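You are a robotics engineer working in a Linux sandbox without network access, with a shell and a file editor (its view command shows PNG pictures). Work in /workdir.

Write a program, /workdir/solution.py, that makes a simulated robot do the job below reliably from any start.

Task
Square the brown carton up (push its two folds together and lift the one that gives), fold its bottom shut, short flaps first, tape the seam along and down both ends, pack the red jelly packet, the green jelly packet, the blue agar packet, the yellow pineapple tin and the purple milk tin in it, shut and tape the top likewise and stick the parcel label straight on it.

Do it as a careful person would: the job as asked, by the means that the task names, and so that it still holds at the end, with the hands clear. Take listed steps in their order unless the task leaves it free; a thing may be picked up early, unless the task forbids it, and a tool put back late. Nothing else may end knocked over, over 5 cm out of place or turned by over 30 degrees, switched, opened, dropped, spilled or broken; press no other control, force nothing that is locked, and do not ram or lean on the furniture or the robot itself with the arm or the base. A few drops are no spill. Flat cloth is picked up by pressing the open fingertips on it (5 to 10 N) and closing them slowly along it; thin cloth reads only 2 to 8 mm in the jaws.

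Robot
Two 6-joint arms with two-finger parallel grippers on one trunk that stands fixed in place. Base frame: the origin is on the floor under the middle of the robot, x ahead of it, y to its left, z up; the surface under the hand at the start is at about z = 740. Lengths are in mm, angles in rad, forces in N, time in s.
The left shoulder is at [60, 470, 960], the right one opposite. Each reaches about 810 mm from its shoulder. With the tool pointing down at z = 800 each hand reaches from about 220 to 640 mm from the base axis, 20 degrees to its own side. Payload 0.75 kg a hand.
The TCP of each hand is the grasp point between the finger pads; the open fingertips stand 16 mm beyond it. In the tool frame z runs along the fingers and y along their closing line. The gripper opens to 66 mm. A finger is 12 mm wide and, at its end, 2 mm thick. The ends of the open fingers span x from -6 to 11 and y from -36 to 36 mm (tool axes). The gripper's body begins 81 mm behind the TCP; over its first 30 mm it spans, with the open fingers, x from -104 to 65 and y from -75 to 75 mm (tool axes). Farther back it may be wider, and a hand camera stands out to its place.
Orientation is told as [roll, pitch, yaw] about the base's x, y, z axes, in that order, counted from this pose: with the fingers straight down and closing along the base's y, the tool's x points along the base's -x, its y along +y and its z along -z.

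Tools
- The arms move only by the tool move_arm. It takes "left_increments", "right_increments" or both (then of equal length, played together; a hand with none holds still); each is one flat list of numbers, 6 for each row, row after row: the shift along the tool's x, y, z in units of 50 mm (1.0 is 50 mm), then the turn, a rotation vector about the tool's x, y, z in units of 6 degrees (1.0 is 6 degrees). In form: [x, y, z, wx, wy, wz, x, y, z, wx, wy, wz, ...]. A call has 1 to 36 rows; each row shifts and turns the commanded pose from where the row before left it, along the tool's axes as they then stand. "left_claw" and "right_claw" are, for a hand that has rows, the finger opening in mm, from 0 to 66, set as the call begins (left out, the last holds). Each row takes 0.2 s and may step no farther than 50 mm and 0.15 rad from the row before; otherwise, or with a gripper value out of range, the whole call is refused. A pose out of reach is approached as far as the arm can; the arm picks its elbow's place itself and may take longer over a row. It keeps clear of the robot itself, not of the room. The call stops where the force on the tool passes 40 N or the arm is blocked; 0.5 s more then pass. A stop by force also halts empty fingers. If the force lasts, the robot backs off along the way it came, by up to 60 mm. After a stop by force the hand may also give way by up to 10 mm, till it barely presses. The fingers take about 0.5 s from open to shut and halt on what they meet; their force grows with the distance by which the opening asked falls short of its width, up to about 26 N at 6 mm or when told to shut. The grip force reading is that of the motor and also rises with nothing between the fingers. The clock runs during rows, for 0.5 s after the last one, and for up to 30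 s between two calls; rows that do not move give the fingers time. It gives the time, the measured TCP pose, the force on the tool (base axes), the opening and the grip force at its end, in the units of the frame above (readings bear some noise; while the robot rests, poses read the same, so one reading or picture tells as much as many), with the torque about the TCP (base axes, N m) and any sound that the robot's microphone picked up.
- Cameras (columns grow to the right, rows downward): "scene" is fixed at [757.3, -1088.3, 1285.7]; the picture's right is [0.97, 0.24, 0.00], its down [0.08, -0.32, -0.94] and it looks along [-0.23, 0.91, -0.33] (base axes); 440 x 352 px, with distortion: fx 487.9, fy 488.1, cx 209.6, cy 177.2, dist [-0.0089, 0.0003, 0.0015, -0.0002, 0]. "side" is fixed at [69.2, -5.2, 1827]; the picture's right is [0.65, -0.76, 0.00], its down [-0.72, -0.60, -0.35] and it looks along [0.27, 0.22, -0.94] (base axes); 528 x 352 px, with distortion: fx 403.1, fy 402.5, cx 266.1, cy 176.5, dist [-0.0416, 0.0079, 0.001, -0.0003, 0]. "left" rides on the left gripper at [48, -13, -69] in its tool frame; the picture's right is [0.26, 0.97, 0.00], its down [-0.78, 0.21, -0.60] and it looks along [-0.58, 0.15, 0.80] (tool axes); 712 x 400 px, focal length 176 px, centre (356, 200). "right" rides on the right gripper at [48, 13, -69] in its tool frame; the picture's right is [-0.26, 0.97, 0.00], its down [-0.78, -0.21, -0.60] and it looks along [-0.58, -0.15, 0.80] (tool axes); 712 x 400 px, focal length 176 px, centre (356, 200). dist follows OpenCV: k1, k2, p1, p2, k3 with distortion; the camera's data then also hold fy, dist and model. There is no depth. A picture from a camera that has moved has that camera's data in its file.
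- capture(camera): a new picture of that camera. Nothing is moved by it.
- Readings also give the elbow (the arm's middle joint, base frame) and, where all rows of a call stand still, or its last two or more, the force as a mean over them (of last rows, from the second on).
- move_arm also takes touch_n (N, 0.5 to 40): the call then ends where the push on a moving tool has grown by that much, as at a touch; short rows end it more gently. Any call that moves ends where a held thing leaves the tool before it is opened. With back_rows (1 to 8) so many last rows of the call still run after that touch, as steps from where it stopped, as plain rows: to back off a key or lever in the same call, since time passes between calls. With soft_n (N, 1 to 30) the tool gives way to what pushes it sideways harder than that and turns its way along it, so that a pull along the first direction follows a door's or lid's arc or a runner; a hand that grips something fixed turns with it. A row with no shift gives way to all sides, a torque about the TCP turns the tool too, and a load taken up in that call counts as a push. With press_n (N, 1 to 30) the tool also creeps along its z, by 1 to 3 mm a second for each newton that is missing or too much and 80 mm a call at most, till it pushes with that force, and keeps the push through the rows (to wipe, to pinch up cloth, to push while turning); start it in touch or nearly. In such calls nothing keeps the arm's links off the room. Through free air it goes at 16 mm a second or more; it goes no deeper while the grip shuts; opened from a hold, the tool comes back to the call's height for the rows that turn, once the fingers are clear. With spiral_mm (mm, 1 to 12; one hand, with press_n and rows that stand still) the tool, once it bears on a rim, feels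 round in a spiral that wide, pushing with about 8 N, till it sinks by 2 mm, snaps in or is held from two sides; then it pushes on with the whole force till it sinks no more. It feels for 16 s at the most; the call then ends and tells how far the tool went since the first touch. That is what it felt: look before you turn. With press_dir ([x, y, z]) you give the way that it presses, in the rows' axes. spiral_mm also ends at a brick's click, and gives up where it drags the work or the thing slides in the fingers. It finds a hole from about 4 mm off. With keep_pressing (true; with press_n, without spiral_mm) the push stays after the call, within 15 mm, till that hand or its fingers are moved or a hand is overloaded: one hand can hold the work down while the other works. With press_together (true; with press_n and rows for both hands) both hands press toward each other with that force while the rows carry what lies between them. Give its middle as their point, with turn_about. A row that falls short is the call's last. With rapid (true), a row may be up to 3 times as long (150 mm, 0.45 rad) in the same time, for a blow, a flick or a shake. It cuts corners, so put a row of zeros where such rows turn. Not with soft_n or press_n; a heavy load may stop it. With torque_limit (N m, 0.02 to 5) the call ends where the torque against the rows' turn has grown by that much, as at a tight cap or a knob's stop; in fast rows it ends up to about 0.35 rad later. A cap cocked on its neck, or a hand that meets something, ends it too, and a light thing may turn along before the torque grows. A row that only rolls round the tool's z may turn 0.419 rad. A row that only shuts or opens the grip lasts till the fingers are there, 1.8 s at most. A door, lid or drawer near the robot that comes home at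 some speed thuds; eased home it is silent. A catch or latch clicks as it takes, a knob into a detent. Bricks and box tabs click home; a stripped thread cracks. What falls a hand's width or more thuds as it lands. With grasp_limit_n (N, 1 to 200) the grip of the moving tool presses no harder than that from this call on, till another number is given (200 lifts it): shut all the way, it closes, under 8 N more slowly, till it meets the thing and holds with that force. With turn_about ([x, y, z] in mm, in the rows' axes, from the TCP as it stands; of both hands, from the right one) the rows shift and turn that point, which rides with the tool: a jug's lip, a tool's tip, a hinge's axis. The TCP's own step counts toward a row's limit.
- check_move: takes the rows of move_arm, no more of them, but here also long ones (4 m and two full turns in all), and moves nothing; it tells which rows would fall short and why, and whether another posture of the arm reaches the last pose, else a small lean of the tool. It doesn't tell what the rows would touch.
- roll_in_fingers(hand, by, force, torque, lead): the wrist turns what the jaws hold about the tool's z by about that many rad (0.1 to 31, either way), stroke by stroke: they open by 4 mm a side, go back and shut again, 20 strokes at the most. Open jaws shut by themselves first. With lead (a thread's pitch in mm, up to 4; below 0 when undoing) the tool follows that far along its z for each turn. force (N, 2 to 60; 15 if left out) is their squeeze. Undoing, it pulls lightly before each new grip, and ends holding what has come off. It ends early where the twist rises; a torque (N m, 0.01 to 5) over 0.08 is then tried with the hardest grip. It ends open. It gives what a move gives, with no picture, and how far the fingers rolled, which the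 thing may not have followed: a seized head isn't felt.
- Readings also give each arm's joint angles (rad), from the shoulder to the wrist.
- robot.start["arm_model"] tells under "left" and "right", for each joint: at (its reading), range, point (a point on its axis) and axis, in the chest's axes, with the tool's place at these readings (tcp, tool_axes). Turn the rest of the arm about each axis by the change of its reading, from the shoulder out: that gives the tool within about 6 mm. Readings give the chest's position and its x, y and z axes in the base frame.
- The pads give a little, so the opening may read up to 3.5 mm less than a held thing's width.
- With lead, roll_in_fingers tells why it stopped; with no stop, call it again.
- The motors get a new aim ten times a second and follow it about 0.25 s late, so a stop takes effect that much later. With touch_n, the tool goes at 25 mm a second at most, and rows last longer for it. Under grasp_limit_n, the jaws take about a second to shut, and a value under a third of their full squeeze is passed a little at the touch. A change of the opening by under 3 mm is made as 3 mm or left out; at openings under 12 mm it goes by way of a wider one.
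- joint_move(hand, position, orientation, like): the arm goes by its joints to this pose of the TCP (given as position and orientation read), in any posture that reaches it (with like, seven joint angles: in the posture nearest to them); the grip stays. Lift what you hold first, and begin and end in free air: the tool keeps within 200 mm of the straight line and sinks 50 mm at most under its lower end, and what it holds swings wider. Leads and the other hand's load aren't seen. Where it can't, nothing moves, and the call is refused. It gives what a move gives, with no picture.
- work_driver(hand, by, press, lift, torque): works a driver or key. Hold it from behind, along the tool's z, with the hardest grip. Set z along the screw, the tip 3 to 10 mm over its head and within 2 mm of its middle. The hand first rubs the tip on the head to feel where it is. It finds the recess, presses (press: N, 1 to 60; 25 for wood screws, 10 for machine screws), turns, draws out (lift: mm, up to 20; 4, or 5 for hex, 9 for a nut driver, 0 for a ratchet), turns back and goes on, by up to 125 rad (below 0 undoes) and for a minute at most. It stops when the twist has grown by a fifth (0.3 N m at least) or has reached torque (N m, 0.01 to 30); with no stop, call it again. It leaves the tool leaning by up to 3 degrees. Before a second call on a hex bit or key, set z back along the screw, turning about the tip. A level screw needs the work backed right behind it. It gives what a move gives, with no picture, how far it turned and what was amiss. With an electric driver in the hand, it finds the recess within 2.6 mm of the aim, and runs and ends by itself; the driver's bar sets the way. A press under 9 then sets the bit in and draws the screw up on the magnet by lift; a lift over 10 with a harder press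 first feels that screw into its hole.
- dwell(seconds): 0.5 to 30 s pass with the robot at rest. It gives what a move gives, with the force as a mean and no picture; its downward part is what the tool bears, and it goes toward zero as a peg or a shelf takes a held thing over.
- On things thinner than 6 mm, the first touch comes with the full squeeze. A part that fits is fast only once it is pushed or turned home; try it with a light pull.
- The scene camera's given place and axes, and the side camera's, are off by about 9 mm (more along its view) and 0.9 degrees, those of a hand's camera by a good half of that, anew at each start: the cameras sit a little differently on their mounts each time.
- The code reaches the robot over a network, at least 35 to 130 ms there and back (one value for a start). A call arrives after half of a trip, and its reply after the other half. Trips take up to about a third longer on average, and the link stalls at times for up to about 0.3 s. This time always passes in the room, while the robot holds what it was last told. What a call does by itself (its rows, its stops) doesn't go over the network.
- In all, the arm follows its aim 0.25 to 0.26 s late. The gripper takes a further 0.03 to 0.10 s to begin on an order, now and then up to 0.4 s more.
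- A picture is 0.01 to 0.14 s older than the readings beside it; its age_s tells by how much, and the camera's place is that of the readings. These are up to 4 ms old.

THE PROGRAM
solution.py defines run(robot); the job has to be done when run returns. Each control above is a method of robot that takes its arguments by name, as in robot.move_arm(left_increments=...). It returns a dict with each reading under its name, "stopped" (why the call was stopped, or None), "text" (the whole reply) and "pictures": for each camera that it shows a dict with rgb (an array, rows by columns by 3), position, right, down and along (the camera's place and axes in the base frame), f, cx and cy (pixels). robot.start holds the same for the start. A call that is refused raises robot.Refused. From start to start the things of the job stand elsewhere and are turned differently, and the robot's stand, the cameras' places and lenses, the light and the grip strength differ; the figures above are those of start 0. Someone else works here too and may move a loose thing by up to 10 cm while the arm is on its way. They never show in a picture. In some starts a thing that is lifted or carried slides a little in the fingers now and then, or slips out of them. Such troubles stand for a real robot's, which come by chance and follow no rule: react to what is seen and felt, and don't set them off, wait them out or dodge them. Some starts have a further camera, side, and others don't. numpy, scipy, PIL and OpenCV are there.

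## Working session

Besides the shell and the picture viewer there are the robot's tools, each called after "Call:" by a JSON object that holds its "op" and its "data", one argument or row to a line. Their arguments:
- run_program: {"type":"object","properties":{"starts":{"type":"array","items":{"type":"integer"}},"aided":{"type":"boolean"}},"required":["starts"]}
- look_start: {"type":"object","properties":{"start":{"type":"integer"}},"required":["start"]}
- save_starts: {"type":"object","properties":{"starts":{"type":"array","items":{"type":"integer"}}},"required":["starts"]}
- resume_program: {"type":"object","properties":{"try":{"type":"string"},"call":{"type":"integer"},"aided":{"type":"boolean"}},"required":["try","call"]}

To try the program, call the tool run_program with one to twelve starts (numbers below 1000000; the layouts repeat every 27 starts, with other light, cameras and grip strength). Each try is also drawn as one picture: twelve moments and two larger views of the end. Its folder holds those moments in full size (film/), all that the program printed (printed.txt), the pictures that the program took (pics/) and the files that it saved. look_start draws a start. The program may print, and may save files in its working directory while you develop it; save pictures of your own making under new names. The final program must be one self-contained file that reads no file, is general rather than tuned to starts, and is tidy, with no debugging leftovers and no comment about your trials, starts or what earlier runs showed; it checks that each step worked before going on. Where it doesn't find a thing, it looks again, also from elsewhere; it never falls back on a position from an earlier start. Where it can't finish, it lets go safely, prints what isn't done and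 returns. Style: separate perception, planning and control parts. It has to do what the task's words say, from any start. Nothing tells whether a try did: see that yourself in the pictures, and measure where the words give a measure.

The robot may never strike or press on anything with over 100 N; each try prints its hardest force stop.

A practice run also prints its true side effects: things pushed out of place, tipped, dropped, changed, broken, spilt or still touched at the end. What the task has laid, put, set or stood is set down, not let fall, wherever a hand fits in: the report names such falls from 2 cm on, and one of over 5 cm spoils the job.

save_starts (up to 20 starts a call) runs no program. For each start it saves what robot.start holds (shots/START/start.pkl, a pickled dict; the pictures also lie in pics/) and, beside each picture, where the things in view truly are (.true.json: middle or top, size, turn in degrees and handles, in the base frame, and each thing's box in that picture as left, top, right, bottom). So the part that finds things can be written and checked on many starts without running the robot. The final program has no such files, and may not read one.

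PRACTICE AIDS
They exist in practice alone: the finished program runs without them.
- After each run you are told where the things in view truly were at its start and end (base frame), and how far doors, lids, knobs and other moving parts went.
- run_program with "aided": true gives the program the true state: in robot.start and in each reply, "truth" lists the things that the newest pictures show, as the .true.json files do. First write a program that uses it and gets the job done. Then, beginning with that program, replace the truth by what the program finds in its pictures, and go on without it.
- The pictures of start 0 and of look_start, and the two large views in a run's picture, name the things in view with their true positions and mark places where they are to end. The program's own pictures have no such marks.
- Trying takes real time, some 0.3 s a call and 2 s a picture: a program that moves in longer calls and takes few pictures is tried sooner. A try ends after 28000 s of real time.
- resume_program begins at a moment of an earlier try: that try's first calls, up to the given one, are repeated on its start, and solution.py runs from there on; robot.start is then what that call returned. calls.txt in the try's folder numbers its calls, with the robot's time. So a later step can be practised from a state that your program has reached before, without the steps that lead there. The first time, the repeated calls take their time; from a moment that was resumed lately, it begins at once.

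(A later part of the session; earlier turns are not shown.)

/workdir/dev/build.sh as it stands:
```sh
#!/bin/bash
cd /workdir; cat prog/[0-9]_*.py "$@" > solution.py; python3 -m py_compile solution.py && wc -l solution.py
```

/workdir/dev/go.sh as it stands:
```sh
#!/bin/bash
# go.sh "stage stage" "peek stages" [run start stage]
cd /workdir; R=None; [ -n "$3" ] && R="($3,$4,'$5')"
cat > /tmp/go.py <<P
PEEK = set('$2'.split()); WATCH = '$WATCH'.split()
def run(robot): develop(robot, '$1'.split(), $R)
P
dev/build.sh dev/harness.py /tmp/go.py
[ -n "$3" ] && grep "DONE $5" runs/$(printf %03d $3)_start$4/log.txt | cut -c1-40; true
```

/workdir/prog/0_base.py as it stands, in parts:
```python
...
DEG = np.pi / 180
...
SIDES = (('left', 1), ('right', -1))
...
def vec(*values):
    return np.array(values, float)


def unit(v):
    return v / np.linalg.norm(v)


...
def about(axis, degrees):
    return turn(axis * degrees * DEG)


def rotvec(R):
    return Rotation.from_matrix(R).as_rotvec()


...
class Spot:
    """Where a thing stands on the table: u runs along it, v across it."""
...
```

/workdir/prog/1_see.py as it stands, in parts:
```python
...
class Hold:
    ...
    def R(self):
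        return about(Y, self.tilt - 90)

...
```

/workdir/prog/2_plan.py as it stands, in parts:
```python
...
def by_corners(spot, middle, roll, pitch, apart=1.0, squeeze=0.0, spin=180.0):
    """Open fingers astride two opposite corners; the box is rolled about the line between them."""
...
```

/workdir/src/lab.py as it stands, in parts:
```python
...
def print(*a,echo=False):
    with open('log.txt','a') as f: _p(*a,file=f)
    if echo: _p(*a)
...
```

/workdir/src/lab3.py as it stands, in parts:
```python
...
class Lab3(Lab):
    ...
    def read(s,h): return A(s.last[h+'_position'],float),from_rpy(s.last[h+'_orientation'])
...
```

```bash
cd /workdir; sed -n 331,600p prog/1_see.py; cat dev/harness.py; cat dev/lib.py; cat dev/x.sh
```

```text
    normal[ahead] *= -1
    good = (ahead != behind) & (depth_of(coloured, view.p, view.rays(pixels[keep] + 3 * normal)) == np.inf)
    if others:
        good &= depth_of(others, view.p, points[keep] - view.p) > 0.98
    keep = keep[good]
    return Outline(part[keep], local[keep], pixels[keep], normal[good])


def find_edges(view, outline, kind, reach):
    """How far outward of each outline point the colour ends, and how clearly (0 to 1)."""
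    offsets = np.arange(-reach - 3, reach + 4)
    line = outline.pixels[:, None] + offsets[:, None] * outline.outward[:, None]
    inside = view.sample(view.colour(kind), line)
    barred = ~view.shows(line)
    if kind != 'label':
        barred |= view.sample(view.colour('robot'), line) > 0.5
    score = (inside[:, :-6] + inside[:, 1:-5] - inside[:, 5:-1] - inside[:, 6:]) / 2
    score += 0.3 * (inside[:, 2:-4] - inside[:, 4:-2])
    score[barred[:, :-6] | barred[:, 6:]] = 0
    best = (score * (1 - 0.4 * np.abs(offsets[3:-3]) / reach)).argmax(1)
    rows = np.arange(len(best))
    near = line[rows[:, None], best[:, None] + np.arange(7)]
    colours = np.stack([view.sample(view.rgb[..., c], near) for c in range(3)], axis=-1)
    colours = np.concatenate([colours, np.full((len(best), 7, 1), 14.0)], axis=-1)
    pure = colours[:, [0, 6]]
    mix = np.linalg.solve(pure @ pure.transpose(0, 2, 1) + 1e-3 * np.eye(2), pure @ colours.transpose(0, 2, 1))
    share = np.clip(mix[:, 0] / np.maximum(mix.sum(1), 0.05), 0, 1)
    shift = offsets[3:-3][best] - 2.5 + share[:, 1:6].sum(1)
    hidden = barred[:, reach:reach + 7].any(1)
    return shift, ramp(score[rows, best], 0.3, 0.8), hidden


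def pixel_gradient(view, points, direction):
    """How the pixel of each point moves along its direction as the point moves."""
    seen = (points - view.p) @ view.R
    depth = seen[:, 2:]
    return (view.f * np.c_[direction, -(direction * seen[:, :2]).sum(1) / depth[:, 0]] / depth) @ view.R.T


@dataclass
class Fit:
    values: np.ndarray
    spread: np.ndarray
    match: float
    count: int

    @property
    def spot(self):
        return Spot(*self.values[:3])


def fit(views, build, start, spread, kind, reaches=(8, 5, 3, 3), calibration=None):
    """Move the values of build(values) till its outline lies on the colour's edges.

    With a calibration, that is fitted too. match is the share of the outline that is found.
    """
    start, n = np.array(start, float), len(start)
    values = start.copy()
    prior = np.r_[spread, CALIBRATION_SPREAD, CALIBRATION_SPREAD] if calibration else np.array(spread, float)
    for reach in reaches:
        model = build(values)
        nudged = [build(values + 0.05 * e) for e in np.eye(n)]
        systems, seen = [], 0
        for view in views:
            outline = outline_of(view, model)
            if len(outline.part) < 3:
                continue
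            shift, clear, hidden = find_edges(view, outline, kind, reach)
            seen += (~hidden | (clear > 0)).sum()
            points = outline.points(model)
            gradient = pixel_gradient(view, points, outline.outward)
            by_camera = -np.c_[gradient, np.cross(points - view.p, gradient)]
            J = np.zeros((len(points), len(prior)))
            for i, other in enumerate(nudged):
                J[:, i] = (gradient * (outline.points(other) - points)).sum(1) / 0.05
            if calibration:
                first = n + 12 * HANDS.index(view.hand)
                J[:, first:first + 12] = by_camera @ view.twist_by_calibration()
            systems.append((J * prior, by_camera * VIEW_SPREAD, shift, clear))
        gone = np.r_[values - start, *calibration.values.values()] if calibration else values - start
        change, covariance, errors = solve_robustly(systems, gone / prior, max(0.6, reach / 5))
        change *= prior
        values += change[:n]
        if calibration:
            for i, hand in enumerate(HANDS):
                calibration.values[hand] += change[n + 12 * i:n + 12 * i + 12]
            for view in views:
                view.place()
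    found = int((errors < 1.5).sum())
    return Fit(values, (np.sqrt(np.diag(covariance)) * prior)[:n], found / max(seen, 1), found)


def solve_robustly(systems, gone, scale):
    """Least squares that lets strays go and lets each camera lie a little off its place."""
    errors = [np.zeros(len(system[2])) for system in systems]
    for width in (8 * scale, 3 * scale, 1.5 * scale, scale, scale):
        H, g, kept = np.eye(len(gone)), -gone, []
        for (J, C, shift, clear), error in zip(systems, errors):
            weight = clear / (1 + (error / width) ** 2) ** 2 / (1.3 * scale) ** 2
            Jw, Cw = J.T * weight, C.T * weight
            own = np.linalg.solve(Cw @ C + np.eye(6), Cw)
            H = H + Jw @ J - Jw @ C @ (own @ J)
            g = g + Jw @ shift - Jw @ C @ (own @ shift)
            kept.append(own)
        change = np.linalg.solve(H, g)
        errors = [left - C @ (own @ left) for (J, C, shift, _), own in zip(systems, kept)
                  for left in [shift - J @ change]]
    errors = [np.where(system[3] > 0, np.abs(error), 99) for system, error in zip(systems, errors)]
    return change, np.linalg.inv(H), np.concatenate(errors + [[]])


# ---- Finding things --------------------------------------------------------------------

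CELL, SEARCH_RADIUS = 2.0, 160.0


def plan_of(views, kind, height, near=None):
    """The colour on a level plane, from -0.5 to 0.5, and 0 where no view shows it."""
    reach = SEARCH_RADIUS + 180
    xs, ys = ((200, 760), (-760, 760)) if near is None else ((c - reach, c + reach) for c in (near.x, near.y))
    x, y = np.meshgrid(np.arange(*xs, CELL), np.arange(*ys, CELL))
    points = np.stack([x, y, np.full_like(x, TABLE + height)], -1)
    total, weights = np.zeros((2, *x.shape))
    for view in views:
        value, shown = view.colour_at(kind, points)
        weight = shown * max(view.p[2] - TABLE - height, 1) ** 1.5 / np.linalg.norm(points - view.p, axis=-1) ** 2.5
        total += (value - 0.5) * weight
        weights += weight
    return points, (total / np.maximum(weights, 1e-12)).astype(np.float32)


def footprint(model):
    """A model at the origin, seen from above, as a pattern: plus inside, minus around it."""
    coloured = [piece for piece in model if piece[0].coloured]
    size = max(np.linalg.norm((shape.points @ R.T + p)[:, :2], axis=1).max() for shape, R, p in coloured)
    steps = CELL * np.arange(-(size // CELL) - 8, size // CELL + 9)
    x, y = np.meshgrid(steps, steps)
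    rays = np.c_[x.ravel(), y.ravel(), np.full(x.size, -1e5)]
    inside = (depth_of(coloured, Z * (TABLE + 1e5), rays) < np.inf).reshape(x.shape).astype(np.uint8)
    around = cv2.dilate(inside, cv2.getStructuringElement(cv2.MORPH_ELLIPSE, (15, 15))) - inside
    return (inside / inside.sum() - around / around.sum()).astype(np.float32)


def likely_spots(views, build, kind, height, near=None, yaws=range(-180, 180, 10), avoid=None):
    """Where the model's footprint fits the colour best: up to three spots, the likeliest first."""
    points, plan = plan_of(views, kind, height, near)
    pattern = footprint(build(Spot(0, 0, 0)))
    middle = (len(pattern) // 2,) * 2
    scores = np.array([cv2.filter2D(plan, -1, cv2.warpAffine(pattern, cv2.getRotationMatrix2D(middle, -yaw, 1),
                                                             pattern.shape), borderType=cv2.BORDER_CONSTANT)
                       for yaw in yaws])
    best = scores.max(0)

    def within(spot, radius):
        return np.hypot(points[..., 0] - spot.x, points[..., 1] - spot.y) < radius
    if near:
        best[~within(near, SEARCH_RADIUS)] = 0
    if avoid:
        best[within(avoid, 170)] = 0
    spots, least = [], max(0.15, 0.6 * best.max())
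    while len(spots) < 3 and best.max() > least:
        cell = np.unravel_index(best.argmax(), best.shape)
        spots.append(Spot(*points[cell][:2], yaws[scores[:, cell[0], cell[1]].argmax()]))
        best[within(spots[-1], 30)] = 0
    return spots


def best_fit(views, build, guesses, spread, kind, reaches=(12, 8, 5, 3, 3), least=0.6):
    """The best of the fits that begin at these guesses, or None where none is convincing."""
    fits = [fit(views, build, guess, spread, kind, reaches) for guess in guesses]
    fits = [f for f in fits if f.match >= least and f.count >= 20 and f.spread[:2].max() < 4]
    return max(fits, key=lambda f: f.match * f.count ** 0.2, default=None)


@dataclass(frozen=True)
class Sought:
    """A thing on the table: its model at a spot, its colour and the height of its top."""
    name: str
    build: Callable
    kind: str
    height: float
    yaws: range = range(-90, 90, 6)

    def guess(self, views, near=None, avoid=None):
        return likely_spots(views, self.build, self.kind, self.height, near, self.yaws, avoid)

    def find(self, views, near):
        found = best_fit(views, lambda v: self.build(Spot(*v)), map(astuple, self.guess(views, near)),
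                         (10, 10, 10), self.kind, (7, 5, 3, 3))
        return found and found.spot


def sought_gun(flipped):
    return Sought('tape gun', lambda spot: lying_gun(spot, flipped), 'gun', GUN_AXIS + 15)


def sought_good(good, floor=0.0):
    shapes = good.shapes()
    return Sought(good.name, lambda spot: standing(shapes, spot, floor), good.kind, floor + good.height,
                  range(1) if good.lid else range(-180, 0, 10))


SOUGHT_LABEL = Sought('label', lambda spot: standing(LABEL, spot, FEEDER), 'label', FEEDER, range(-60, 60, 6))
SOUGHT_CARTON = Sought('carton', lambda spot: carton(spot, None, 2.0), 'card', 8, range(-180, 0, 6))


def find_good(views, good, near):
    """A packet's colour leaves out a pale stripe, which may run along either side."""
    sought = sought_good(good)
    spot = sought.find(views, near)
    if spot is None or good.lid:
        return spot
    turned = spot.shifted(v=0.29 * good.width, yaw=180)

    def paleness(s):
        stripe = np.array([s.at(u, v * good.width, good.height) for u in range(-28, 29, 4) for v in (-0.42, -0.3)])
        return sum(np.median(view.colour_at('pale', stripe)[0]) for view in views)
    if paleness(turned) > paleness(spot):
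        spot = fit(views, lambda v: sought.build(Spot(*v)), astuple(turned), (5, 5, 5), good.kind, (4, 3, 3)).spot
    return replace(spot, yaw=wrap(spot.yaw, -90, 180))


def find_gun(views, near, flipped):
    """The gun's spot and whether it lies flipped: unflipped, it shows its coloured hub."""
    for state in (False, True):
        spot = sought_gun(state).find(views, near.shifted(u=168 * (flipped - state)))
        if spot and (state or coloured_at(views, 'gun', spot.at(39, 27, GUN_AXIS + 26), 22) > 0.6):
            return spot, state
    return None


def coloured_at(views, kind, point, radius):
    """What share of a level ring round a point has the colour."""
    ring = np.array([point + radius * vec(cos(a), sin(a), 0) for a in range(0, 360, 20)])
    values = np.concatenate([value[shown] for value, shown in (view.colour_at(kind, ring) for view in views)])
    return (values > 0.5).mean() if len(values) else 0.0


def calibrate(views, calibration):
    """Fit the arms' and the cameras' errors, and the flat carton's place, to the survey."""
    for hand in HANDS:
        calibration.tint[hand], calibration.light[hand] = measure_tint([v for v in views if v.hand == hand])
    spots = SOUGHT_CARTON.guess(views)
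    if not spots:
        raise Trouble('the carton is not in sight')
    return fit(views, lambda v: SOUGHT_CARTON.build(Spot(*v)), astuple(spots[0]), (30, 30, 10),
               'card', (30, 24, 16, 10, 6, 4, 3, 3), calibration=calibration)


def find_lying(views, near, shear):
    """The carton on a long wall: values are that wall's spot and the shear."""
    guesses = [(*astuple(near), guess) for guess in (shear, 80, 55, 25)]
    guesses += [(*astuple(spot), 2) for spot in SOUGHT_CARTON.guess(views, near)[:1]]
    return best_fit(views, lambda v: carton(Spot(*v[:3]), None, v[3]), guesses, (20, 20, 10, 15), 'card',
                    (24, 16, 10, 6, 4, 3), 0.7)


def find_box(views, guess, middle, flaps=(0, 0, 0, 0), kind='card', least=0.6):
    """The opened carton near a guess: values are its spot, its shear and its upper flaps' angles."""
    def build(v):
        return carton(Spot(*v[:3]), middle, v[3], v[4:])

    def search(spots):
        return best_fit(views, build, [(*astuple(spot), 90, *flaps) for spot in spots],
                        (20, 20, 10, 8, *[12] * 4), kind, (24, 16, 10, 6, 4, 3), least)
    return search([guess]) or search([guess.shifted(55 * cos(a), 55 * sin(a)) for a in range(0, 360, 60)])

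# ---------------------------------------------------------------- development harness
import os, pickle, glob, time, builtins
np.set_printoptions(precision=1, suppress=True, linewidth=220)
def log(*a):
    if os.getcwd().startswith('/workdir/runs'):
        with open('log.txt', 'a') as f: builtins.print(*a, file=f)
    else: builtins.print(*a)
class Spy:
    def __init__(s, robot, n=0):
        s.r = robot; s.start = robot.start; s.n = n; s.Refused = robot.Refused; s.last = robot.start
        s.truth = {t['name']: t for t in robot.start.get('truth', [])}; s.seen = dict(s.truth); s.tag = ''; s.pic = 0
    def __getattr__(s, name):
        def call(**k):
            r = getattr(s.r, name)(**k); s.n += 1
            if name == 'capture':
                s.seen = {t['name']: t for t in r.get('truth', [])}; s.truth.update(s.seen)
                c = k['camera']; p = r['pictures'][c]
                with open('views.pkl', 'ab') as f:
                    pickle.dump(dict(n=s.n, cam=c, tag=s.tag, seen=s.seen, reply={a: b for a, b in s.last.items() if a not in ('pictures', 'truth', 'text', 'arm_model')}, pic={a: b for a, b in p.items() if a != 'rgb'}), f)
            else: s.last = r
            return r
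        return call
_move = Arms.move
def _logged(s, ways, *a, **k):
    err = None
    try: _move(s, ways, *a, **k)
    except Stopped as e: err = e
    r = s.reply; out = []
    for h in ways:
        P = s.pose(h); w = ways[h][-1] if isinstance(ways[h], list) else ways[h]
        out.append(f"{h[0]} {np.round(P.p).astype(int)} e{np.round(P.p - w.p).astype(int)} F{np.round(r[h + '_force']).astype(int)} g{r[h + '_finger_gap']:.0f}/{r[h + '_finger_force']:.0f}")
    log(f"#{s.robot.n} {s.robot.tag}", ' | '.join(out).replace('[ ', '[').replace('  ', ' ').replace('  ', ' '), r.get('heard') or '', 'STOP ' + str(err)[:110] if err else '')
    if err: raise err
Arms.move = _logged
def fmt(x):
    if isinstance(x, Spot): return '(%.0f,%.0f,%.0f)' % astuple(x)
    if isinstance(x, Fit): return f'{np.round(x.values).astype(int)} m{x.match:.2f} n{x.count} s{x.spread[:3].max():.1f}'
    return str(x)
_bf = best_fit
def best_fit(views, build, guesses, spread, kind, *a, **k):
    f = _bf(views, build, guesses, spread, kind, *a, **k); log('   fit', kind, fmt(f)); return f
WATCH = None
def carton_truth(T):
    t = T.get('brown carton') or dict(centre='', yaw=0, tilt='')
    g = lambda n: '%.0f' % T[n]['now'] if n in T else '?'
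    return f"{t['centre']} y{t['yaw']:.0f} t{t['tilt']} sh {g('brown carton right wall')} " + ' '.join(e[0] + ':' + ','.join(g(f'brown carton {w} {e} flap') for w in ('front', 'right', 'back', 'left')) for e in ('bottom', 'top'))
def peek(R, cam='scene'):
    R.capture(camera=cam); T = R.seen
    log('      T', carton_truth(T) if 'gun' not in R.tag else '', *[f"{n}{t['centre']} y{t['yaw']} t{t['tilt']}" for n, t in T.items() if WATCH and any(w in n for w in WATCH) and 'centre' in t and 'yaw' in t])
PEEK = set()
_mv = Arms.move
def _peeking(s, *a, **k):
    try: _mv(s, *a, **k)
    finally:
        if s.robot.tag in PEEK: peek(s.robot)
Arms.move = _peeking
def develop(robot, stages, resume=None):
    R = Spy(robot); job = Job(R)
    if resume:
        state = pickle.load(open(glob.glob(f'/workdir/runs/{resume[0]:03d}_start{resume[1]}/after_{resume[2]}.pkl')[0], 'rb'))
        R.n = state['n']; job.calibration.__dict__.update(state['cal'])
        for k, v in state['job'].items(): setattr(job, k, thaw(v))
        for h in HANDS:
            a = job.arms.arm[h]; a.command, q, push, a.drag, load = state['arm'][h]; a.goal = Row(q, push); a.load = Load(*load)
    for name in stages:
        R.tag = name
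        try: getattr(job, name.rstrip('12'))()
        except Trouble as e:
            log('TROUBLE', name, repr(e)); print('TROUBLE', name, repr(e)); peek(R); return job
        log('DONE', name, R.n, carton_truth(R.truth))
        pickle.dump(dict(n=R.n, cal=job.calibration.__dict__, job={k: freeze(v) for k, v in job.__dict__.items() if k not in ('arms', 'calibration')},
                         arm={h: (a.command, a.goal.q, a.goal.push, a.drag, astuple(a.load)) for h, a in job.arms.arm.items()}), open(f'after_{name}.pkl', 'wb'))
    return job
def freeze(v):
    if isinstance(v, Box): return ('Box', (freeze(v.spot), v.middle))
    if isinstance(v, (Spot, Good, Hold)): return (type(v).__name__, astuple(v))
    if isinstance(v, dict): return ('dict', [(freeze(a), freeze(b)) for a, b in v.items()])
    return ('raw', v)
def thaw(v):
    if v[0] == 'Box': return Box(thaw(v[1][0]), v[1][1])
    return v[1] if v[0] == 'raw' else {thaw(a): thaw(b) for a, b in v[1]} if v[0] == 'dict' else globals()[v[0]](*v[1])
import sys,glob,json,pickle,time
for f in sorted(glob.glob('/workdir/prog/[0-9]_*.py')): exec(compile(open(f).read(),f,'exec'))
np.set_printoptions(precision=2,suppress=True,linewidth=220)
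sys.path.insert(0,'/workdir/tools')
from mont import mont
def rdir(r,s='*'): return sorted(glob.glob(f'/workdir/runs/{r:03d}_start{s}'))[0]
def records(d):
    f=open(d+'/views.pkl','rb'); out=[]
    while True:
        try: out.append(pickle.load(f))
        except EOFError: break
    for cam in ('left','right','scene','side'):
        rs=[r for r in out if r['cam']==cam]; fs=sorted(glob.glob(f'{d}/pics/*_{cam}.png'),key=lambda f:int(f.split('/')[-1].split('_')[0]))
        for r,f in zip(rs[::-1],fs[::-1]): r['file']=f
    return out
def rgb(r): return cv2.imread(r['file'])[:,:,::-1].copy()
def mkview(r,cal):
    h=r['cam']; v=View(h,read_joints(r['reply'],h),r['reply'][h+'_finger_gap'],dict(r['pic'],rgb=rgb(r)),cal); v.rec=r; return v
def alltruth(recs):
    T={}
    for r in recs[::-1]: T.update(r['seen'])
    return T
def draw(view,model,kind=None,k=2,reach=3,crop=None):
    im=cv2.resize(view.rgb[:,:,::-1].astype(np.uint8),None,fx=k,fy=k,interpolation=cv2.INTER_CUBIC)
    o=outline_of(view,model)
    cl=find_edges(view,o,kind,reach) if kind and len(o.part) else None
    for i,u in enumerate(o.pixels):
        c=(255,0,0) if cl is None or cl[2][i] else (0,255,0) if cl[1][i]>0 and abs(cl[0][i])<1.5 else (0,0,255)
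        cv2.circle(im,tuple(np.rint((u+.5)*k*16-8).astype(int).tolist()),14,c,-1,cv2.LINE_AA,4)
    return im[:250*k] if crop is None else im[crop[1]*k:crop[3]*k,crop[0]*k:crop[2]*k]
SETS=[(74,7)]+[(75,s) for s in (42,56,64,72,48,79)]
#!/bin/bash
# x.sh expfile "stages" "peek stages" run start stage : experiment methods are added to Job
cd /workdir; R=None; [ -n "$4" ] && R="($4,$5,'$6')"
cat > /tmp/go.py <<P
PEEK = set('$3'.split()); WATCH = '$WATCH'.split()
def variant():
    n = int(open('/tmp/variant').read()); open('/tmp/variant', 'w').write(str(n + 1)); log('variant', n); return n
$(cat $1)
def run(robot): develop(robot, '$2'.split(), $R)
P
echo ${V:-0} > /tmp/variant
dev/build.sh dev/harness.py /tmp/go.py
[ -n "$4" ] && grep "DONE $6" runs/$(printf %03d $4)_start$5/log.txt | cut -c1-40; true
```

```bash
cd /workdir; ls exp tools dev x 2>/dev/null | tr '\n' ' '; echo; grep -n "def frame" -A8 exp/*.py | head -30; grep -n "def h4" -A16 exp/*.py | head -60
```

```text
dev: build.sh dry.py dryjob.py go.sh harness.py lib.py survey.py x.sh  exp: cal.py e1.py e2.py e3.py e4.py e5.py e6.py e7.py e8.py f1.py f2.py f3.py f4.py f5.py f6.py f7.py f8.py f9.py g1.py g10.py g11.py g12.py g13.py g14.py g15.py g16.py g17.py g18.py g2.py g3.py g4.py g5.py g6.py g7.py g8.py g9.py gun.py h1.py h2.py h3.py h4.py l1.py l2.py l3.py l4.py p1.py p2.py p3.py p4.py p5.py p6.py p7.py t1.py t2.py t3.py t4.py  tools: ana.py calfit.py fric.py k.py lg.sh lg2.sh lg3.sh lr.py lv.py mk.sh mk3.sh mont.py pnp.py reach.py rect.py v.py vs.py  x: s1.py 
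```

```bash
cd /workdir; cat exp/h4.py; grep -rn "def frame" -A6 --include=*.py . | grep -v runs/ | head -30; cat dev/build.sh; cat tools/mont.py
```

```text
DRY=False
def job(robot):
    L=resume(robot,58,155)
    def hands(cx,cy,z,yaw,roll,sw,out=0,f=0,g=66,spin=180):
        o={}; U,V=box(yaw); d=unit(108.75*U-78.5*V); B=rv(roll*D*d)
        for h,s in (('left',1),('right',-1)):
            b=s*unit(U-V); R=B@frame(b,x=-Z)@Ry(sw*D)@Rz(-s*spin*D)
            o[h]=(A([cx,cy,z])+B@(-s*(108.75*U-78.5*V)+(g/2-out)*b-22*Z)-R@A([0,0,16]),R,s*f*d)
        return o
    def where(yaw0):
        L.look('scene')
        if DRY: return A([405,0,0.]),yaw0,*box(yaw0)
        t=L.truth['brown carton']; w=[L.truth[f'brown carton {n} wall']['centre'] for n in('left','right')]
        C=A([*np.mean(w,0)[:2],0]); d=A(w[1])-w[0]; yaw=np.arctan2(d[1],d[0])/D; yaw=yaw0+(yaw-yaw0+90)%180-90; print(C,yaw); return C,yaw,*box(yaw)
    F=12; x,y,yaw=420.5,7,-52
    L.move(**path([hands(x,y,960,yaw,0,35,70,spin=k) for k in (0,60,120,180)]),turn=.14)
    L.move(**path([hands(x,y,861,yaw,0,35,45),hands(x,y,861,yaw,0,35,4)]),left_claw=66,right_claw=66,step=10)
    L.move(**hands(x,y,861,yaw,0,35,1,F),hold=2)
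    L.move(**path([hands(415,5,935,-52,0,30,1,F)]+[hands(415,5,935,-52,r,30-r/3,1,F) for r in range(15,91,15)])); L.look('scene')
    L.move(**path([hands(415,5,935,-52,r,30-r/3,1,F) for r in range(105,181,15)])); L.look('scene')
    L.move(**path([hands(402,0,880,-48,180,-35,1,F),hands(402,0,805,-48,180,-35,1,F)]),step=15); L.look('scene')
    L.move(**hands(402,0,785,-48,180,-35,1,F),step=5)
    L.move(**path([hands(402,0,785,-48,180,-35,2,0),hands(402,0,800,-48,180,-35,50,0)]),step=7)
    C,yaw,U,V=where(-120)
    def pin(C,yaw,z,tilt=25,u=107):
        U,V=box(yaw); R=aim(yaw+90,tilt)
        return {h:(C-s*u*U+z*Z,R) for h,s in (('left',1),('right',-1))}
    L.move(**hands(402,0,940,-48,180,-45,60,0))
    L.move(**pin(C,yaw,970))
    L.move(**pin(C,yaw,885),left_claw=40,right_claw=40,step=15)
    L.move(**pin(C,yaw,885),left_claw=0,right_claw=0,hold=6,grasp_limit_n=12)
    C2=A([405,3,0.])
    L.move(**path([pin(C,yaw,895)]+[pin(C+(C2-C)*k,yaw+(-46-yaw)*k,895) for k in (.25,.5,.75,1)]+[pin(C2,-46,883)]),step=12)
    L.move(**pin(C2,-46,885),left_claw=30,right_claw=30,hold=4)
    L.move(**pin(C2,-46,940)); C,yaw,U,V=where(-46)
    def ft(u,z,F=(0,0),tilt=22):
        R=aim(yaw+90,tilt)
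        return {h:(C-s*u*U+z*Z-R@A([0,0,16]),R,-s*F[0]*U+F[1]*Z) for h,s in (('left',1),('right',-1))}
    L.move(**path([ft(85,925),ft(85,885)]),left_claw=4,right_claw=4)
    for ph in (0,30,60,90,110):
        r=55; t=6; c,s=np.cos(ph*D),np.sin(ph*D)
        L.move(**ft(107+r*s-t*c,828+r*c+t*s,(2*c,-2*s)),step=8)
    L.look('scene'); L.wait(3); L.move(**path([ft(150,890),ft(120,960)])); C,yaw,U,V=where(-46)
    def tip(u,v,z,az,tilt,F=(0,0)): R=aim(az,tilt); return (C+u*U+v*V+z*Z-R@A([0,0,16]),R,F[0]*V+F[1]*Z)
    lt=lambda u,v,z,F=(0,0):tip(u,v,z,-60,35,F)
    rt=lambda u,v,z,F=(0,0):tip(u,v,z,70,35,F)
    L.move(left=[lt(-40,55,950),lt(0,55,887)],right=[rt(40,-50,950),rt(0,-50,887)]); L.look('scene')
    for ph in (0,30,60,90,110):
        r=55; t=6; c,s=np.cos(ph*D),np.sin(ph*D); v=76.5+r*s-t*c; z=831+r*c+t*s
        L.move(left=lt(0,v,z,(3*c,-3*s)),right=rt(0,-v,z,(-3*c,-3*s)),step=8)
    L.look('scene'); L.wait(3)
    L.move(left=[lt(0,125,890),lt(-60,140,980)],right=[rt(0,-125,890),rt(60,-160,980)]); where(-46); L.wait(10); L.look('scene','left')
./src/lab.py:12:def frame(z,y=None,x=None):
./src/lab.py-13-    z=unit(z)
./src/lab.py-14-    if y is not None: y=unit(A(y,float)-z*np.dot(y,z)); x=np.cross(y,z)
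./src/lab.py-15-    else: x=unit(A(x,float)-z*np.dot(x,z)); y=np.cross(z,x)
./src/lab.py-16-    return np.stack([x,y,z],1)
./src/lab.py-17-def aim(az,tilt,roll=0):
./src/lab.py-18-    """tool leaning tilt deg from straight down toward azimuth az, rolled about its z"""
--
--
--
--
--
--
--
--
--
--
--
--
--
--
--
--
--
--
--
--
--
--
--
#!/bin/bash
cd /workdir; cat prog/[0-9]_*.py "$@" > solution.py; python3 -m py_compile solution.py && wc -l solution.py
import sys, numpy as np, cv2
def mont(files, cols, scale=1.0, out='view/m.png', labels=None):
    ims=[cv2.imread(f) if isinstance(f,str) else f for f in files]
    ims=[cv2.resize(i,None,fx=scale,fy=scale,interpolation=cv2.INTER_CUBIC if scale>1 else cv2.INTER_AREA) for i in ims]
    h=max(i.shape[0] for i in ims); w=max(i.shape[1] for i in ims)
    rows=(len(ims)+cols-1)//cols
    M=np.zeros((rows*h,cols*w,3),np.uint8)
    for k,i in enumerate(ims):
        r,c=divmod(k,cols); M[r*h:r*h+i.shape[0],c*w:c*w+i.shape[1]]=i
        lab=labels[k] if labels else (files[k].split('/')[-1] if isinstance(files[k],str) else str(k))
        cv2.putText(M,lab,(c*w+3,r*h+12),cv2.FONT_HERSHEY_SIMPLEX,0.42,(0,255,255),1)
    cv2.imwrite(out,M)
if __name__=='__main__':
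    mont(sys.argv[4:],int(sys.argv[2]),float(sys.argv[3]),sys.argv[1])
```

```bash
cd /workdir; cat > /tmp/t.py <<'P'
exec(open('/workdir/dev/lib.py').read())
def frame(z,x):
    z=unit(z); x=unit(x-z*np.dot(x,z)); return np.stack([x,np.cross(z,x),z],1)
sp=Spot(405,0,-48); U,V=sp.U,sp.V; d=unit(108.75*U-78.5*V)
for roll,sw,spin in ((0,35,0),(0,35,60),(0,35,180),(90,0,180),(180,-35,180)):
    B=about(d,roll); w=by_corners(sp,121,roll,sw,1,12,spin)
    for h,s in SIDES:
        b=s*unit(U-V); R=B@frame(b,-Z)@about(Y,sw)@about(Z,-s*spin)
        p=vec(405,0,861)+B@(-s*(108.75*U-78.5*V)+32*b-22*Z)-R@vec(0,0,16)
        print(roll,sw,spin,h,np.linalg.norm(rotvec(R.T@w[h].R))/DEG,p-w[h].p)
P
python3 /tmp/t.py; WATCH="gun" dev/go.sh "survey park_gun square stand_up fold_bottom tape1 turn_box fill fold_top tape2 return_gun stick_label" ""
```

```text
0 35 0 left 3.6021123505086765e-15 [-0.17  0.19  0.  ]
0 35 0 right 9.300197422546441e-15 [ 0.17 -0.19  0.  ]
0 35 60 left 4.415057933386725e-15 [-0.17  0.19  0.  ]
0 35 60 right 1.1258403414318969e-14 [ 0.17 -0.19  0.  ]
0 35 180 left 3.6021123505086765e-15 [-0.17  0.19  0.  ]
0 35 180 right 9.300197422546441e-15 [ 0.17 -0.19  0.  ]
90 0 180 left 0.08853224700337838 [-0.15  0.21 -0.02]
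90 0 180 right 0.08853224700337808 [ 0.15 -0.17  0.02]
180 -35 180 left 0.1252035075334369 [-0.13  0.2   0.  ]
180 -35 180 right 0.12520350753342774 [ 0.13 -0.2   0.  ]
1969 solution.py
```

Call:
{"op": "run_program", "data": {
  "starts": [7,42,56],
  "aided": true
}}

```text
start 7: the program ran to its end; ended at 201 s after 108 calls; force stops 0; side effects: none; picture: runs/087_start7/film.png
truly, at the start (base frame, mm): brown carton middle [440.0, -13.0, 742.0], turned -96.0 degrees; red jelly packet middle [299.0, 198.0, 755.0], turned -99.0 degrees; brown carton inside top [401.0, -9.0, 818.0], turned -96.0 degrees; green jelly packet middle [414.0, 221.0, 755.0], turned -92.0 degrees; blue agar packet middle [407.0, 323.0, 752.0], turned -88.0 degrees; yellow pineapple tin middle [320.0, 332.0, 758.0], turned -97.0 degrees; purple milk tin middle [369.0, -496.0, 757.0], turned -90.0 degrees; parcel label middle [583.0, 287.0, 815.0], turned -105.0 degrees; brown carton back bottom flap middle [341.0, -153.0, 751.0], turned to 0.0 degrees (shut 90.0, open 0.0); brown carton front bottom flap middle [357.0, -4.0, 742.0], turned to 0.0 degrees (shut 90.0, open 0.0); brown carton left bottom flap middle [364.0, 26.0, 748.0], turned to 0.0 degrees (shut 90.0, open 0.0); brown carton back wall middle [425.0, -162.0, 751.0], turned to 178.0 degrees (shut 90.0, open 0.0); brown carton right bottom flap middle [342.0, -183.0, 744.0], turned to -0.0 degrees (shut 90.0, open 0.0); brown carton left wall middle [444.0, 17.0, 748.0], turned to 2.0 degrees (shut 90.0, open 0.0); brown carton right wall middle [421.0, -192.0, 744.0], turned to 2.0 degrees (shut 90.0, open 0.0); brown carton back top flap middle [508.0, -171.0, 751.0], turned to 0.0 degrees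 (shut 90.0, open 0.0)
truly, at the end (base frame, mm): brown carton middle [431.0, -75.0, 742.0], turned -91.0 degrees; red jelly packet middle [299.0, 198.0, 755.0], turned -99.0 degrees; brown carton inside top [392.0, -74.0, 818.0], turned -91.0 degrees; green jelly packet middle [414.0, 221.0, 755.0], turned -92.0 degrees; blue agar packet middle [407.0, 323.0, 752.0], turned -88.0 degrees; yellow pineapple tin middle [320.0, 332.0, 758.0], turned -97.0 degrees; purple milk tin middle [369.0, -496.0, 757.0], turned -90.0 degrees; parcel label middle [583.0, 287.0, 815.0], turned -105.0 degrees; brown carton back wall middle [429.0, -225.0, 751.0], turned to 178.0 degrees (shut 90.0, open 0.0); brown carton left bottom flap middle [352.0, -43.0, 748.0], turned to 0.2 degrees (shut 90.0, open 0.0); brown carton left wall middle [432.0, -45.0, 748.0], turned to 2.0 degrees (shut 90.0, open 0.0); brown carton back bottom flap middle [345.0, -223.0, 751.0], turned to 0.3 degrees (shut 90.0, open 0.0); brown carton right wall middle [428.0, -255.0, 744.0], turned to 2.0 degrees (shut 90.0, open 0.0); brown carton right bottom flap middle [348.0, -253.0, 744.0], turned to 0.1 degrees (shut 90.0, open 0.0); brown carton front bottom flap middle [348.0, -73.0, 742.0], turned to 0.1 degrees (shut 90.0, open 0.0); brown carton back top flap middle [513.0, -226.0, 751.0], turned to 0.0 degrees (shut 90.0, open 0.0)
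truly, parts that move: brown carton back bottom flap turns from 90 (shut) to 0 (open) degrees: 0 at the start, 0 to 0.4 on the way, 0.3 at the end; brown carton front bottom flap turns from 90 (shut) to 0 (open) degrees: 0 at the start, 0 to 0.1 on the way, 0.1 at the end; brown carton left bottom flap turns from 90 (shut) to 0 (open) degrees: 0 at the start, 0 to 0.3 on the way, 0.2 at the end; brown carton back wall turns from 90 (shut) to 0 (open) degrees: 178 at the start, 178 to 178 on the way, 178 at the end; brown carton right bottom flap turns from 90 (shut) to 0 (open) degrees: -0 at the start, -0 to 0.1 on the way, 0.1 at the end; brown carton left wall turns from 90 (shut) to 0 (open) degrees: 2 at the start, 2 to 2 on the way, 2 at the end; brown carton right wall turns from 90 (shut) to 0 (open) degrees: 2 at the start, 2 to 2 on the way, 2 at the end; brown carton back top flap turns from 90 (shut) to 0 (open) degrees: 0 at the start, 0 to 0 on the way, 0 at the end
TROUBLE square Trouble('the carton does not square up')

start 42: the program ran to its end; ended at 168 s after 90 calls; force stops 1, the hardest at 40 N; side effects: none; picture: runs/087_start42/film.png
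truly, at the start (base frame, mm): red jelly packet middle [324.0, 436.0, 755.0], turned -102.0 degrees; brown carton inside top [412.0, 205.0, 818.0], turned -124.0 degrees; green jelly packet middle [408.0, 388.0, 755.0], turned -86.0 degrees; blue agar packet middle [427.0, 555.0, 752.0], turned -81.0 degrees; yellow pineapple tin middle [338.0, 532.0, 758.0], turned -67.0 degrees; purple milk tin middle [359.0, -303.0, 757.0], turned -93.0 degrees; parcel label middle [524.0, 481.0, 815.0], turned -108.0 degrees; brown carton back bottom flap middle [291.0, 106.0, 751.0], turned to 0.0 degrees (shut 90.0, open 0.0); brown carton right wall middle [343.0, 34.0, 744.0], turned to 2.0 degrees (shut 90.0, open 0.0); brown carton back wall middle [361.0, 59.0, 751.0], turned to 178.0 degrees (shut 90.0, open 0.0); brown carton right top flap middle [410.0, -11.0, 744.0], turned to -0.0 degrees (shut 90.0, open 0.0); brown carton back top flap middle [430.0, 12.0, 751.0], turned to 0.0 degrees (shut 90.0, open 0.0); label feeder middle [549.0, 473.0, 777.0], turned -108.0 degrees; brown carton front bottom flap middle [376.0, 230.0, 742.0], turned to 0.0 degrees (shut 90.0, open 0.0); brown carton left bottom flap middle [396.0, 253.0, 748.0], turned to 0.0 degrees (shut 90.0, open 0.0); brown carton left wall middle [462.0, 208.0, 748.0], turned to 2.0 degrees (shut 90.0, open 0.0)
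truly, at the end (base frame, mm): red jelly packet middle [324.0, 436.0, 755.0], turned -102.0 degrees; brown carton inside top [388.0, 152.0, 818.0], turned -94.0 degrees; green jelly packet middle [408.0, 388.0, 755.0], turned -86.0 degrees; blue agar packet middle [427.0, 555.0, 752.0], turned -81.0 degrees; yellow pineapple tin middle [338.0, 532.0, 758.0], turned -67.0 degrees; purple milk tin middle [359.0, -303.0, 757.0], turned -93.0 degrees; parcel label middle [524.0, 481.0, 815.0], turned -108.0 degrees; brown carton left wall middle [430.0, 179.0, 748.0], turned to 2.0 degrees (shut 90.0, open 0.0); brown carton left bottom flap middle [350.0, 185.0, 748.0], turned to 0.3 degrees (shut 90.0, open 0.0); brown carton right wall middle [415.0, -31.0, 744.0], turned to 2.0 degrees (shut 90.0, open 0.0); brown carton front bottom flap middle [344.0, 155.0, 742.0], turned to 0.1 degrees (shut 90.0, open 0.0); brown carton back wall middle [417.0, 0.0, 751.0], turned to 178.0 degrees (shut 90.0, open 0.0); brown carton right bottom flap middle [335.0, -25.0, 744.0], turned to 0.0 degrees (shut 90.0, open 0.0); brown carton back bottom flap middle [334.0, 6.0, 751.0], turned to 0.4 degrees (shut 90.0, open 0.0); brown carton right top flap middle [495.0, -36.0, 744.0], turned to -0.0 degrees (shut 90.0, open 0.0); brown carton left top flap middle [510.0, 173.0, 748.0], turned to 0.0 degrees (shut 90.0, open 0.0)
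truly, parts that move: brown carton back bottom flap turns from 90 (shut) to 0 (open) degrees: 0 at the start, 0 to 0.4 on the way, 0.4 at the end; brown carton right wall turns from 90 (shut) to 0 (open) degrees: 2 at the start, 2 to 2 on the way, 2 at the end; brown carton back wall turns from 90 (shut) to 0 (open) degrees: 178 at the start, 178 to 178 on the way, 178 at the end; brown carton right top flap turns from 90 (shut) to 0 (open) degrees: -0 at the start, -0 to -0 on the way, -0 at the end; brown carton back top flap turns from 90 (shut) to 0 (open) degrees: 0 at the start, 0 to 0 on the way, 0 at the end; brown carton front bottom flap turns from 90 (shut) to 0 (open) degrees: 0 at the start, 0 to 0.1 on the way, 0.1 at the end; brown carton left bottom flap turns from 90 (shut) to 0 (open) degrees: 0 at the start, 0 to 0.3 on the way, 0.3 at the end; brown carton left wall turns from 90 (shut) to 0 (open) degrees: 2 at the start, 2 to 2 on the way, 2 at the end
TROUBLE square Trouble('the carton does not square up')

start 56: the program ran to its end; ended at 183 s after 101 calls; force stops 0; side effects: none; picture: runs/087_start56/film.png
truly, at the start (base frame, mm): brown carton middle [465.0, 117.0, 742.0], turned -72.0 degrees; red jelly packet middle [325.0, 335.0, 755.0], turned -70.0 degrees; brown carton inside top [427.0, 105.0, 818.0], turned -72.0 degrees; green jelly packet middle [404.0, 353.0, 755.0], turned -93.0 degrees; blue agar packet middle [434.0, 491.0, 752.0], turned -98.0 degrees; yellow pineapple tin middle [319.0, 475.0, 758.0], turned -102.0 degrees; purple milk tin middle [363.0, -342.0, 757.0], turned -66.0 degrees; parcel label middle [514.0, 409.0, 815.0], turned -91.0 degrees; label feeder middle [540.0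, 409.0, 777.0], turned -91.0 degrees; brown carton left wall middle [456.0, 145.0, 748.0], turned to 2.0 degrees (shut 90.0, open 0.0); brown carton left top flap middle [532.0, 169.0, 748.0], turned to 0.0 degrees (shut 90.0, open 0.0); brown carton left bottom flap middle [380.0, 121.0, 748.0], turned to 0.0 degrees (shut 90.0, open 0.0); brown carton front top flap middle [545.0, 142.0, 742.0], turned to 0.0 degrees (shut 90.0, open 0.0); brown carton front bottom flap middle [385.0, 91.0, 742.0], turned to 0.0 degrees (shut 90.0, open 0.0); red tape gun middle [460.0, -215.0, 769.0], turned 10.0 degrees
truly, at the end (base frame, mm): brown carton middle [436.0, 58.0, 742.0], turned -92.0 degrees; red jelly packet middle [325.0, 335.0, 755.0], turned -70.0 degrees; brown carton inside top [396.0, 59.0, 818.0], turned -92.0 degrees; green jelly packet middle [404.0, 353.0, 755.0], turned -93.0 degrees; blue agar packet middle [434.0, 491.0, 752.0], turned -98.0 degrees; yellow pineapple tin middle [319.0, 475.0, 758.0], turned -102.0 degrees; purple milk tin middle [363.0, -342.0, 757.0], turned -66.0 degrees; parcel label middle [514.0, 409.0, 815.0], turned -91.0 degrees; brown carton back wall middle [430.0, -92.0, 751.0], turned to 178.0 degrees (shut 90.0, open 0.0); brown carton left wall middle [437.0, 88.0, 748.0], turned to 2.0 degrees (shut 90.0, open 0.0); brown carton left bottom flap middle [357.0, 91.0, 748.0], turned to 0.3 degrees (shut 90.0, open 0.0); brown carton back bottom flap middle [346.0, -89.0, 751.0], turned to 0.3 degrees (shut 90.0, open 0.0); brown carton front bottom flap middle [352.0, 61.0, 742.0], turned to 0.1 degrees (shut 90.0, open 0.0); brown carton back top flap middle [514.0, -95.0, 751.0], turned to -0.2 degrees (shut 90.0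, open 0.0); brown carton left top flap middle [516.0, 85.0, 748.0], turned to 0.0 degrees (shut 90.0, open 0.0); brown carton front top flap middle [519.0, 55.0, 742.0], turned to 0.3 degrees (shut 90.0, open 0.0)
truly, parts that move: brown carton left wall turns from 90 (shut) to 0 (open) degrees: 2 at the start, 2 to 2 on the way, 2 at the end; brown carton left top flap turns from 90 (shut) to 0 (open) degrees: 0 at the start, 0 to 0.1 on the way, 0 at the end; brown carton left bottom flap turns from 90 (shut) to 0 (open) degrees: 0 at the start, -0.2 to 0.3 on the way, 0.3 at the end; brown carton front top flap turns from 90 (shut) to 0 (open) degrees: 0 at the start, 0 to 0.3 on the way, 0.3 at the end; brown carton front bottom flap turns from 90 (shut) to 0 (open) degrees: 0 at the start, 0 to 0.5 on the way, 0.1 at the end; brown carton back top flap turns from 90 (shut) to 0 (open) degrees: 0 at the start, -0.3 to 0 on the way, -0.2 at the end; brown carton right bottom flap turns from 90 (shut) to 0 (open) degrees: -0 at the start, -0 to -0 on the way, -0 at the end; brown carton back bottom flap turns from 90 (shut) to 0 (open) degrees: 0 at the start, 0 to 0.4 on the way, 0.3 at the end
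TROUBLE square Trouble('the carton does not square up')
```

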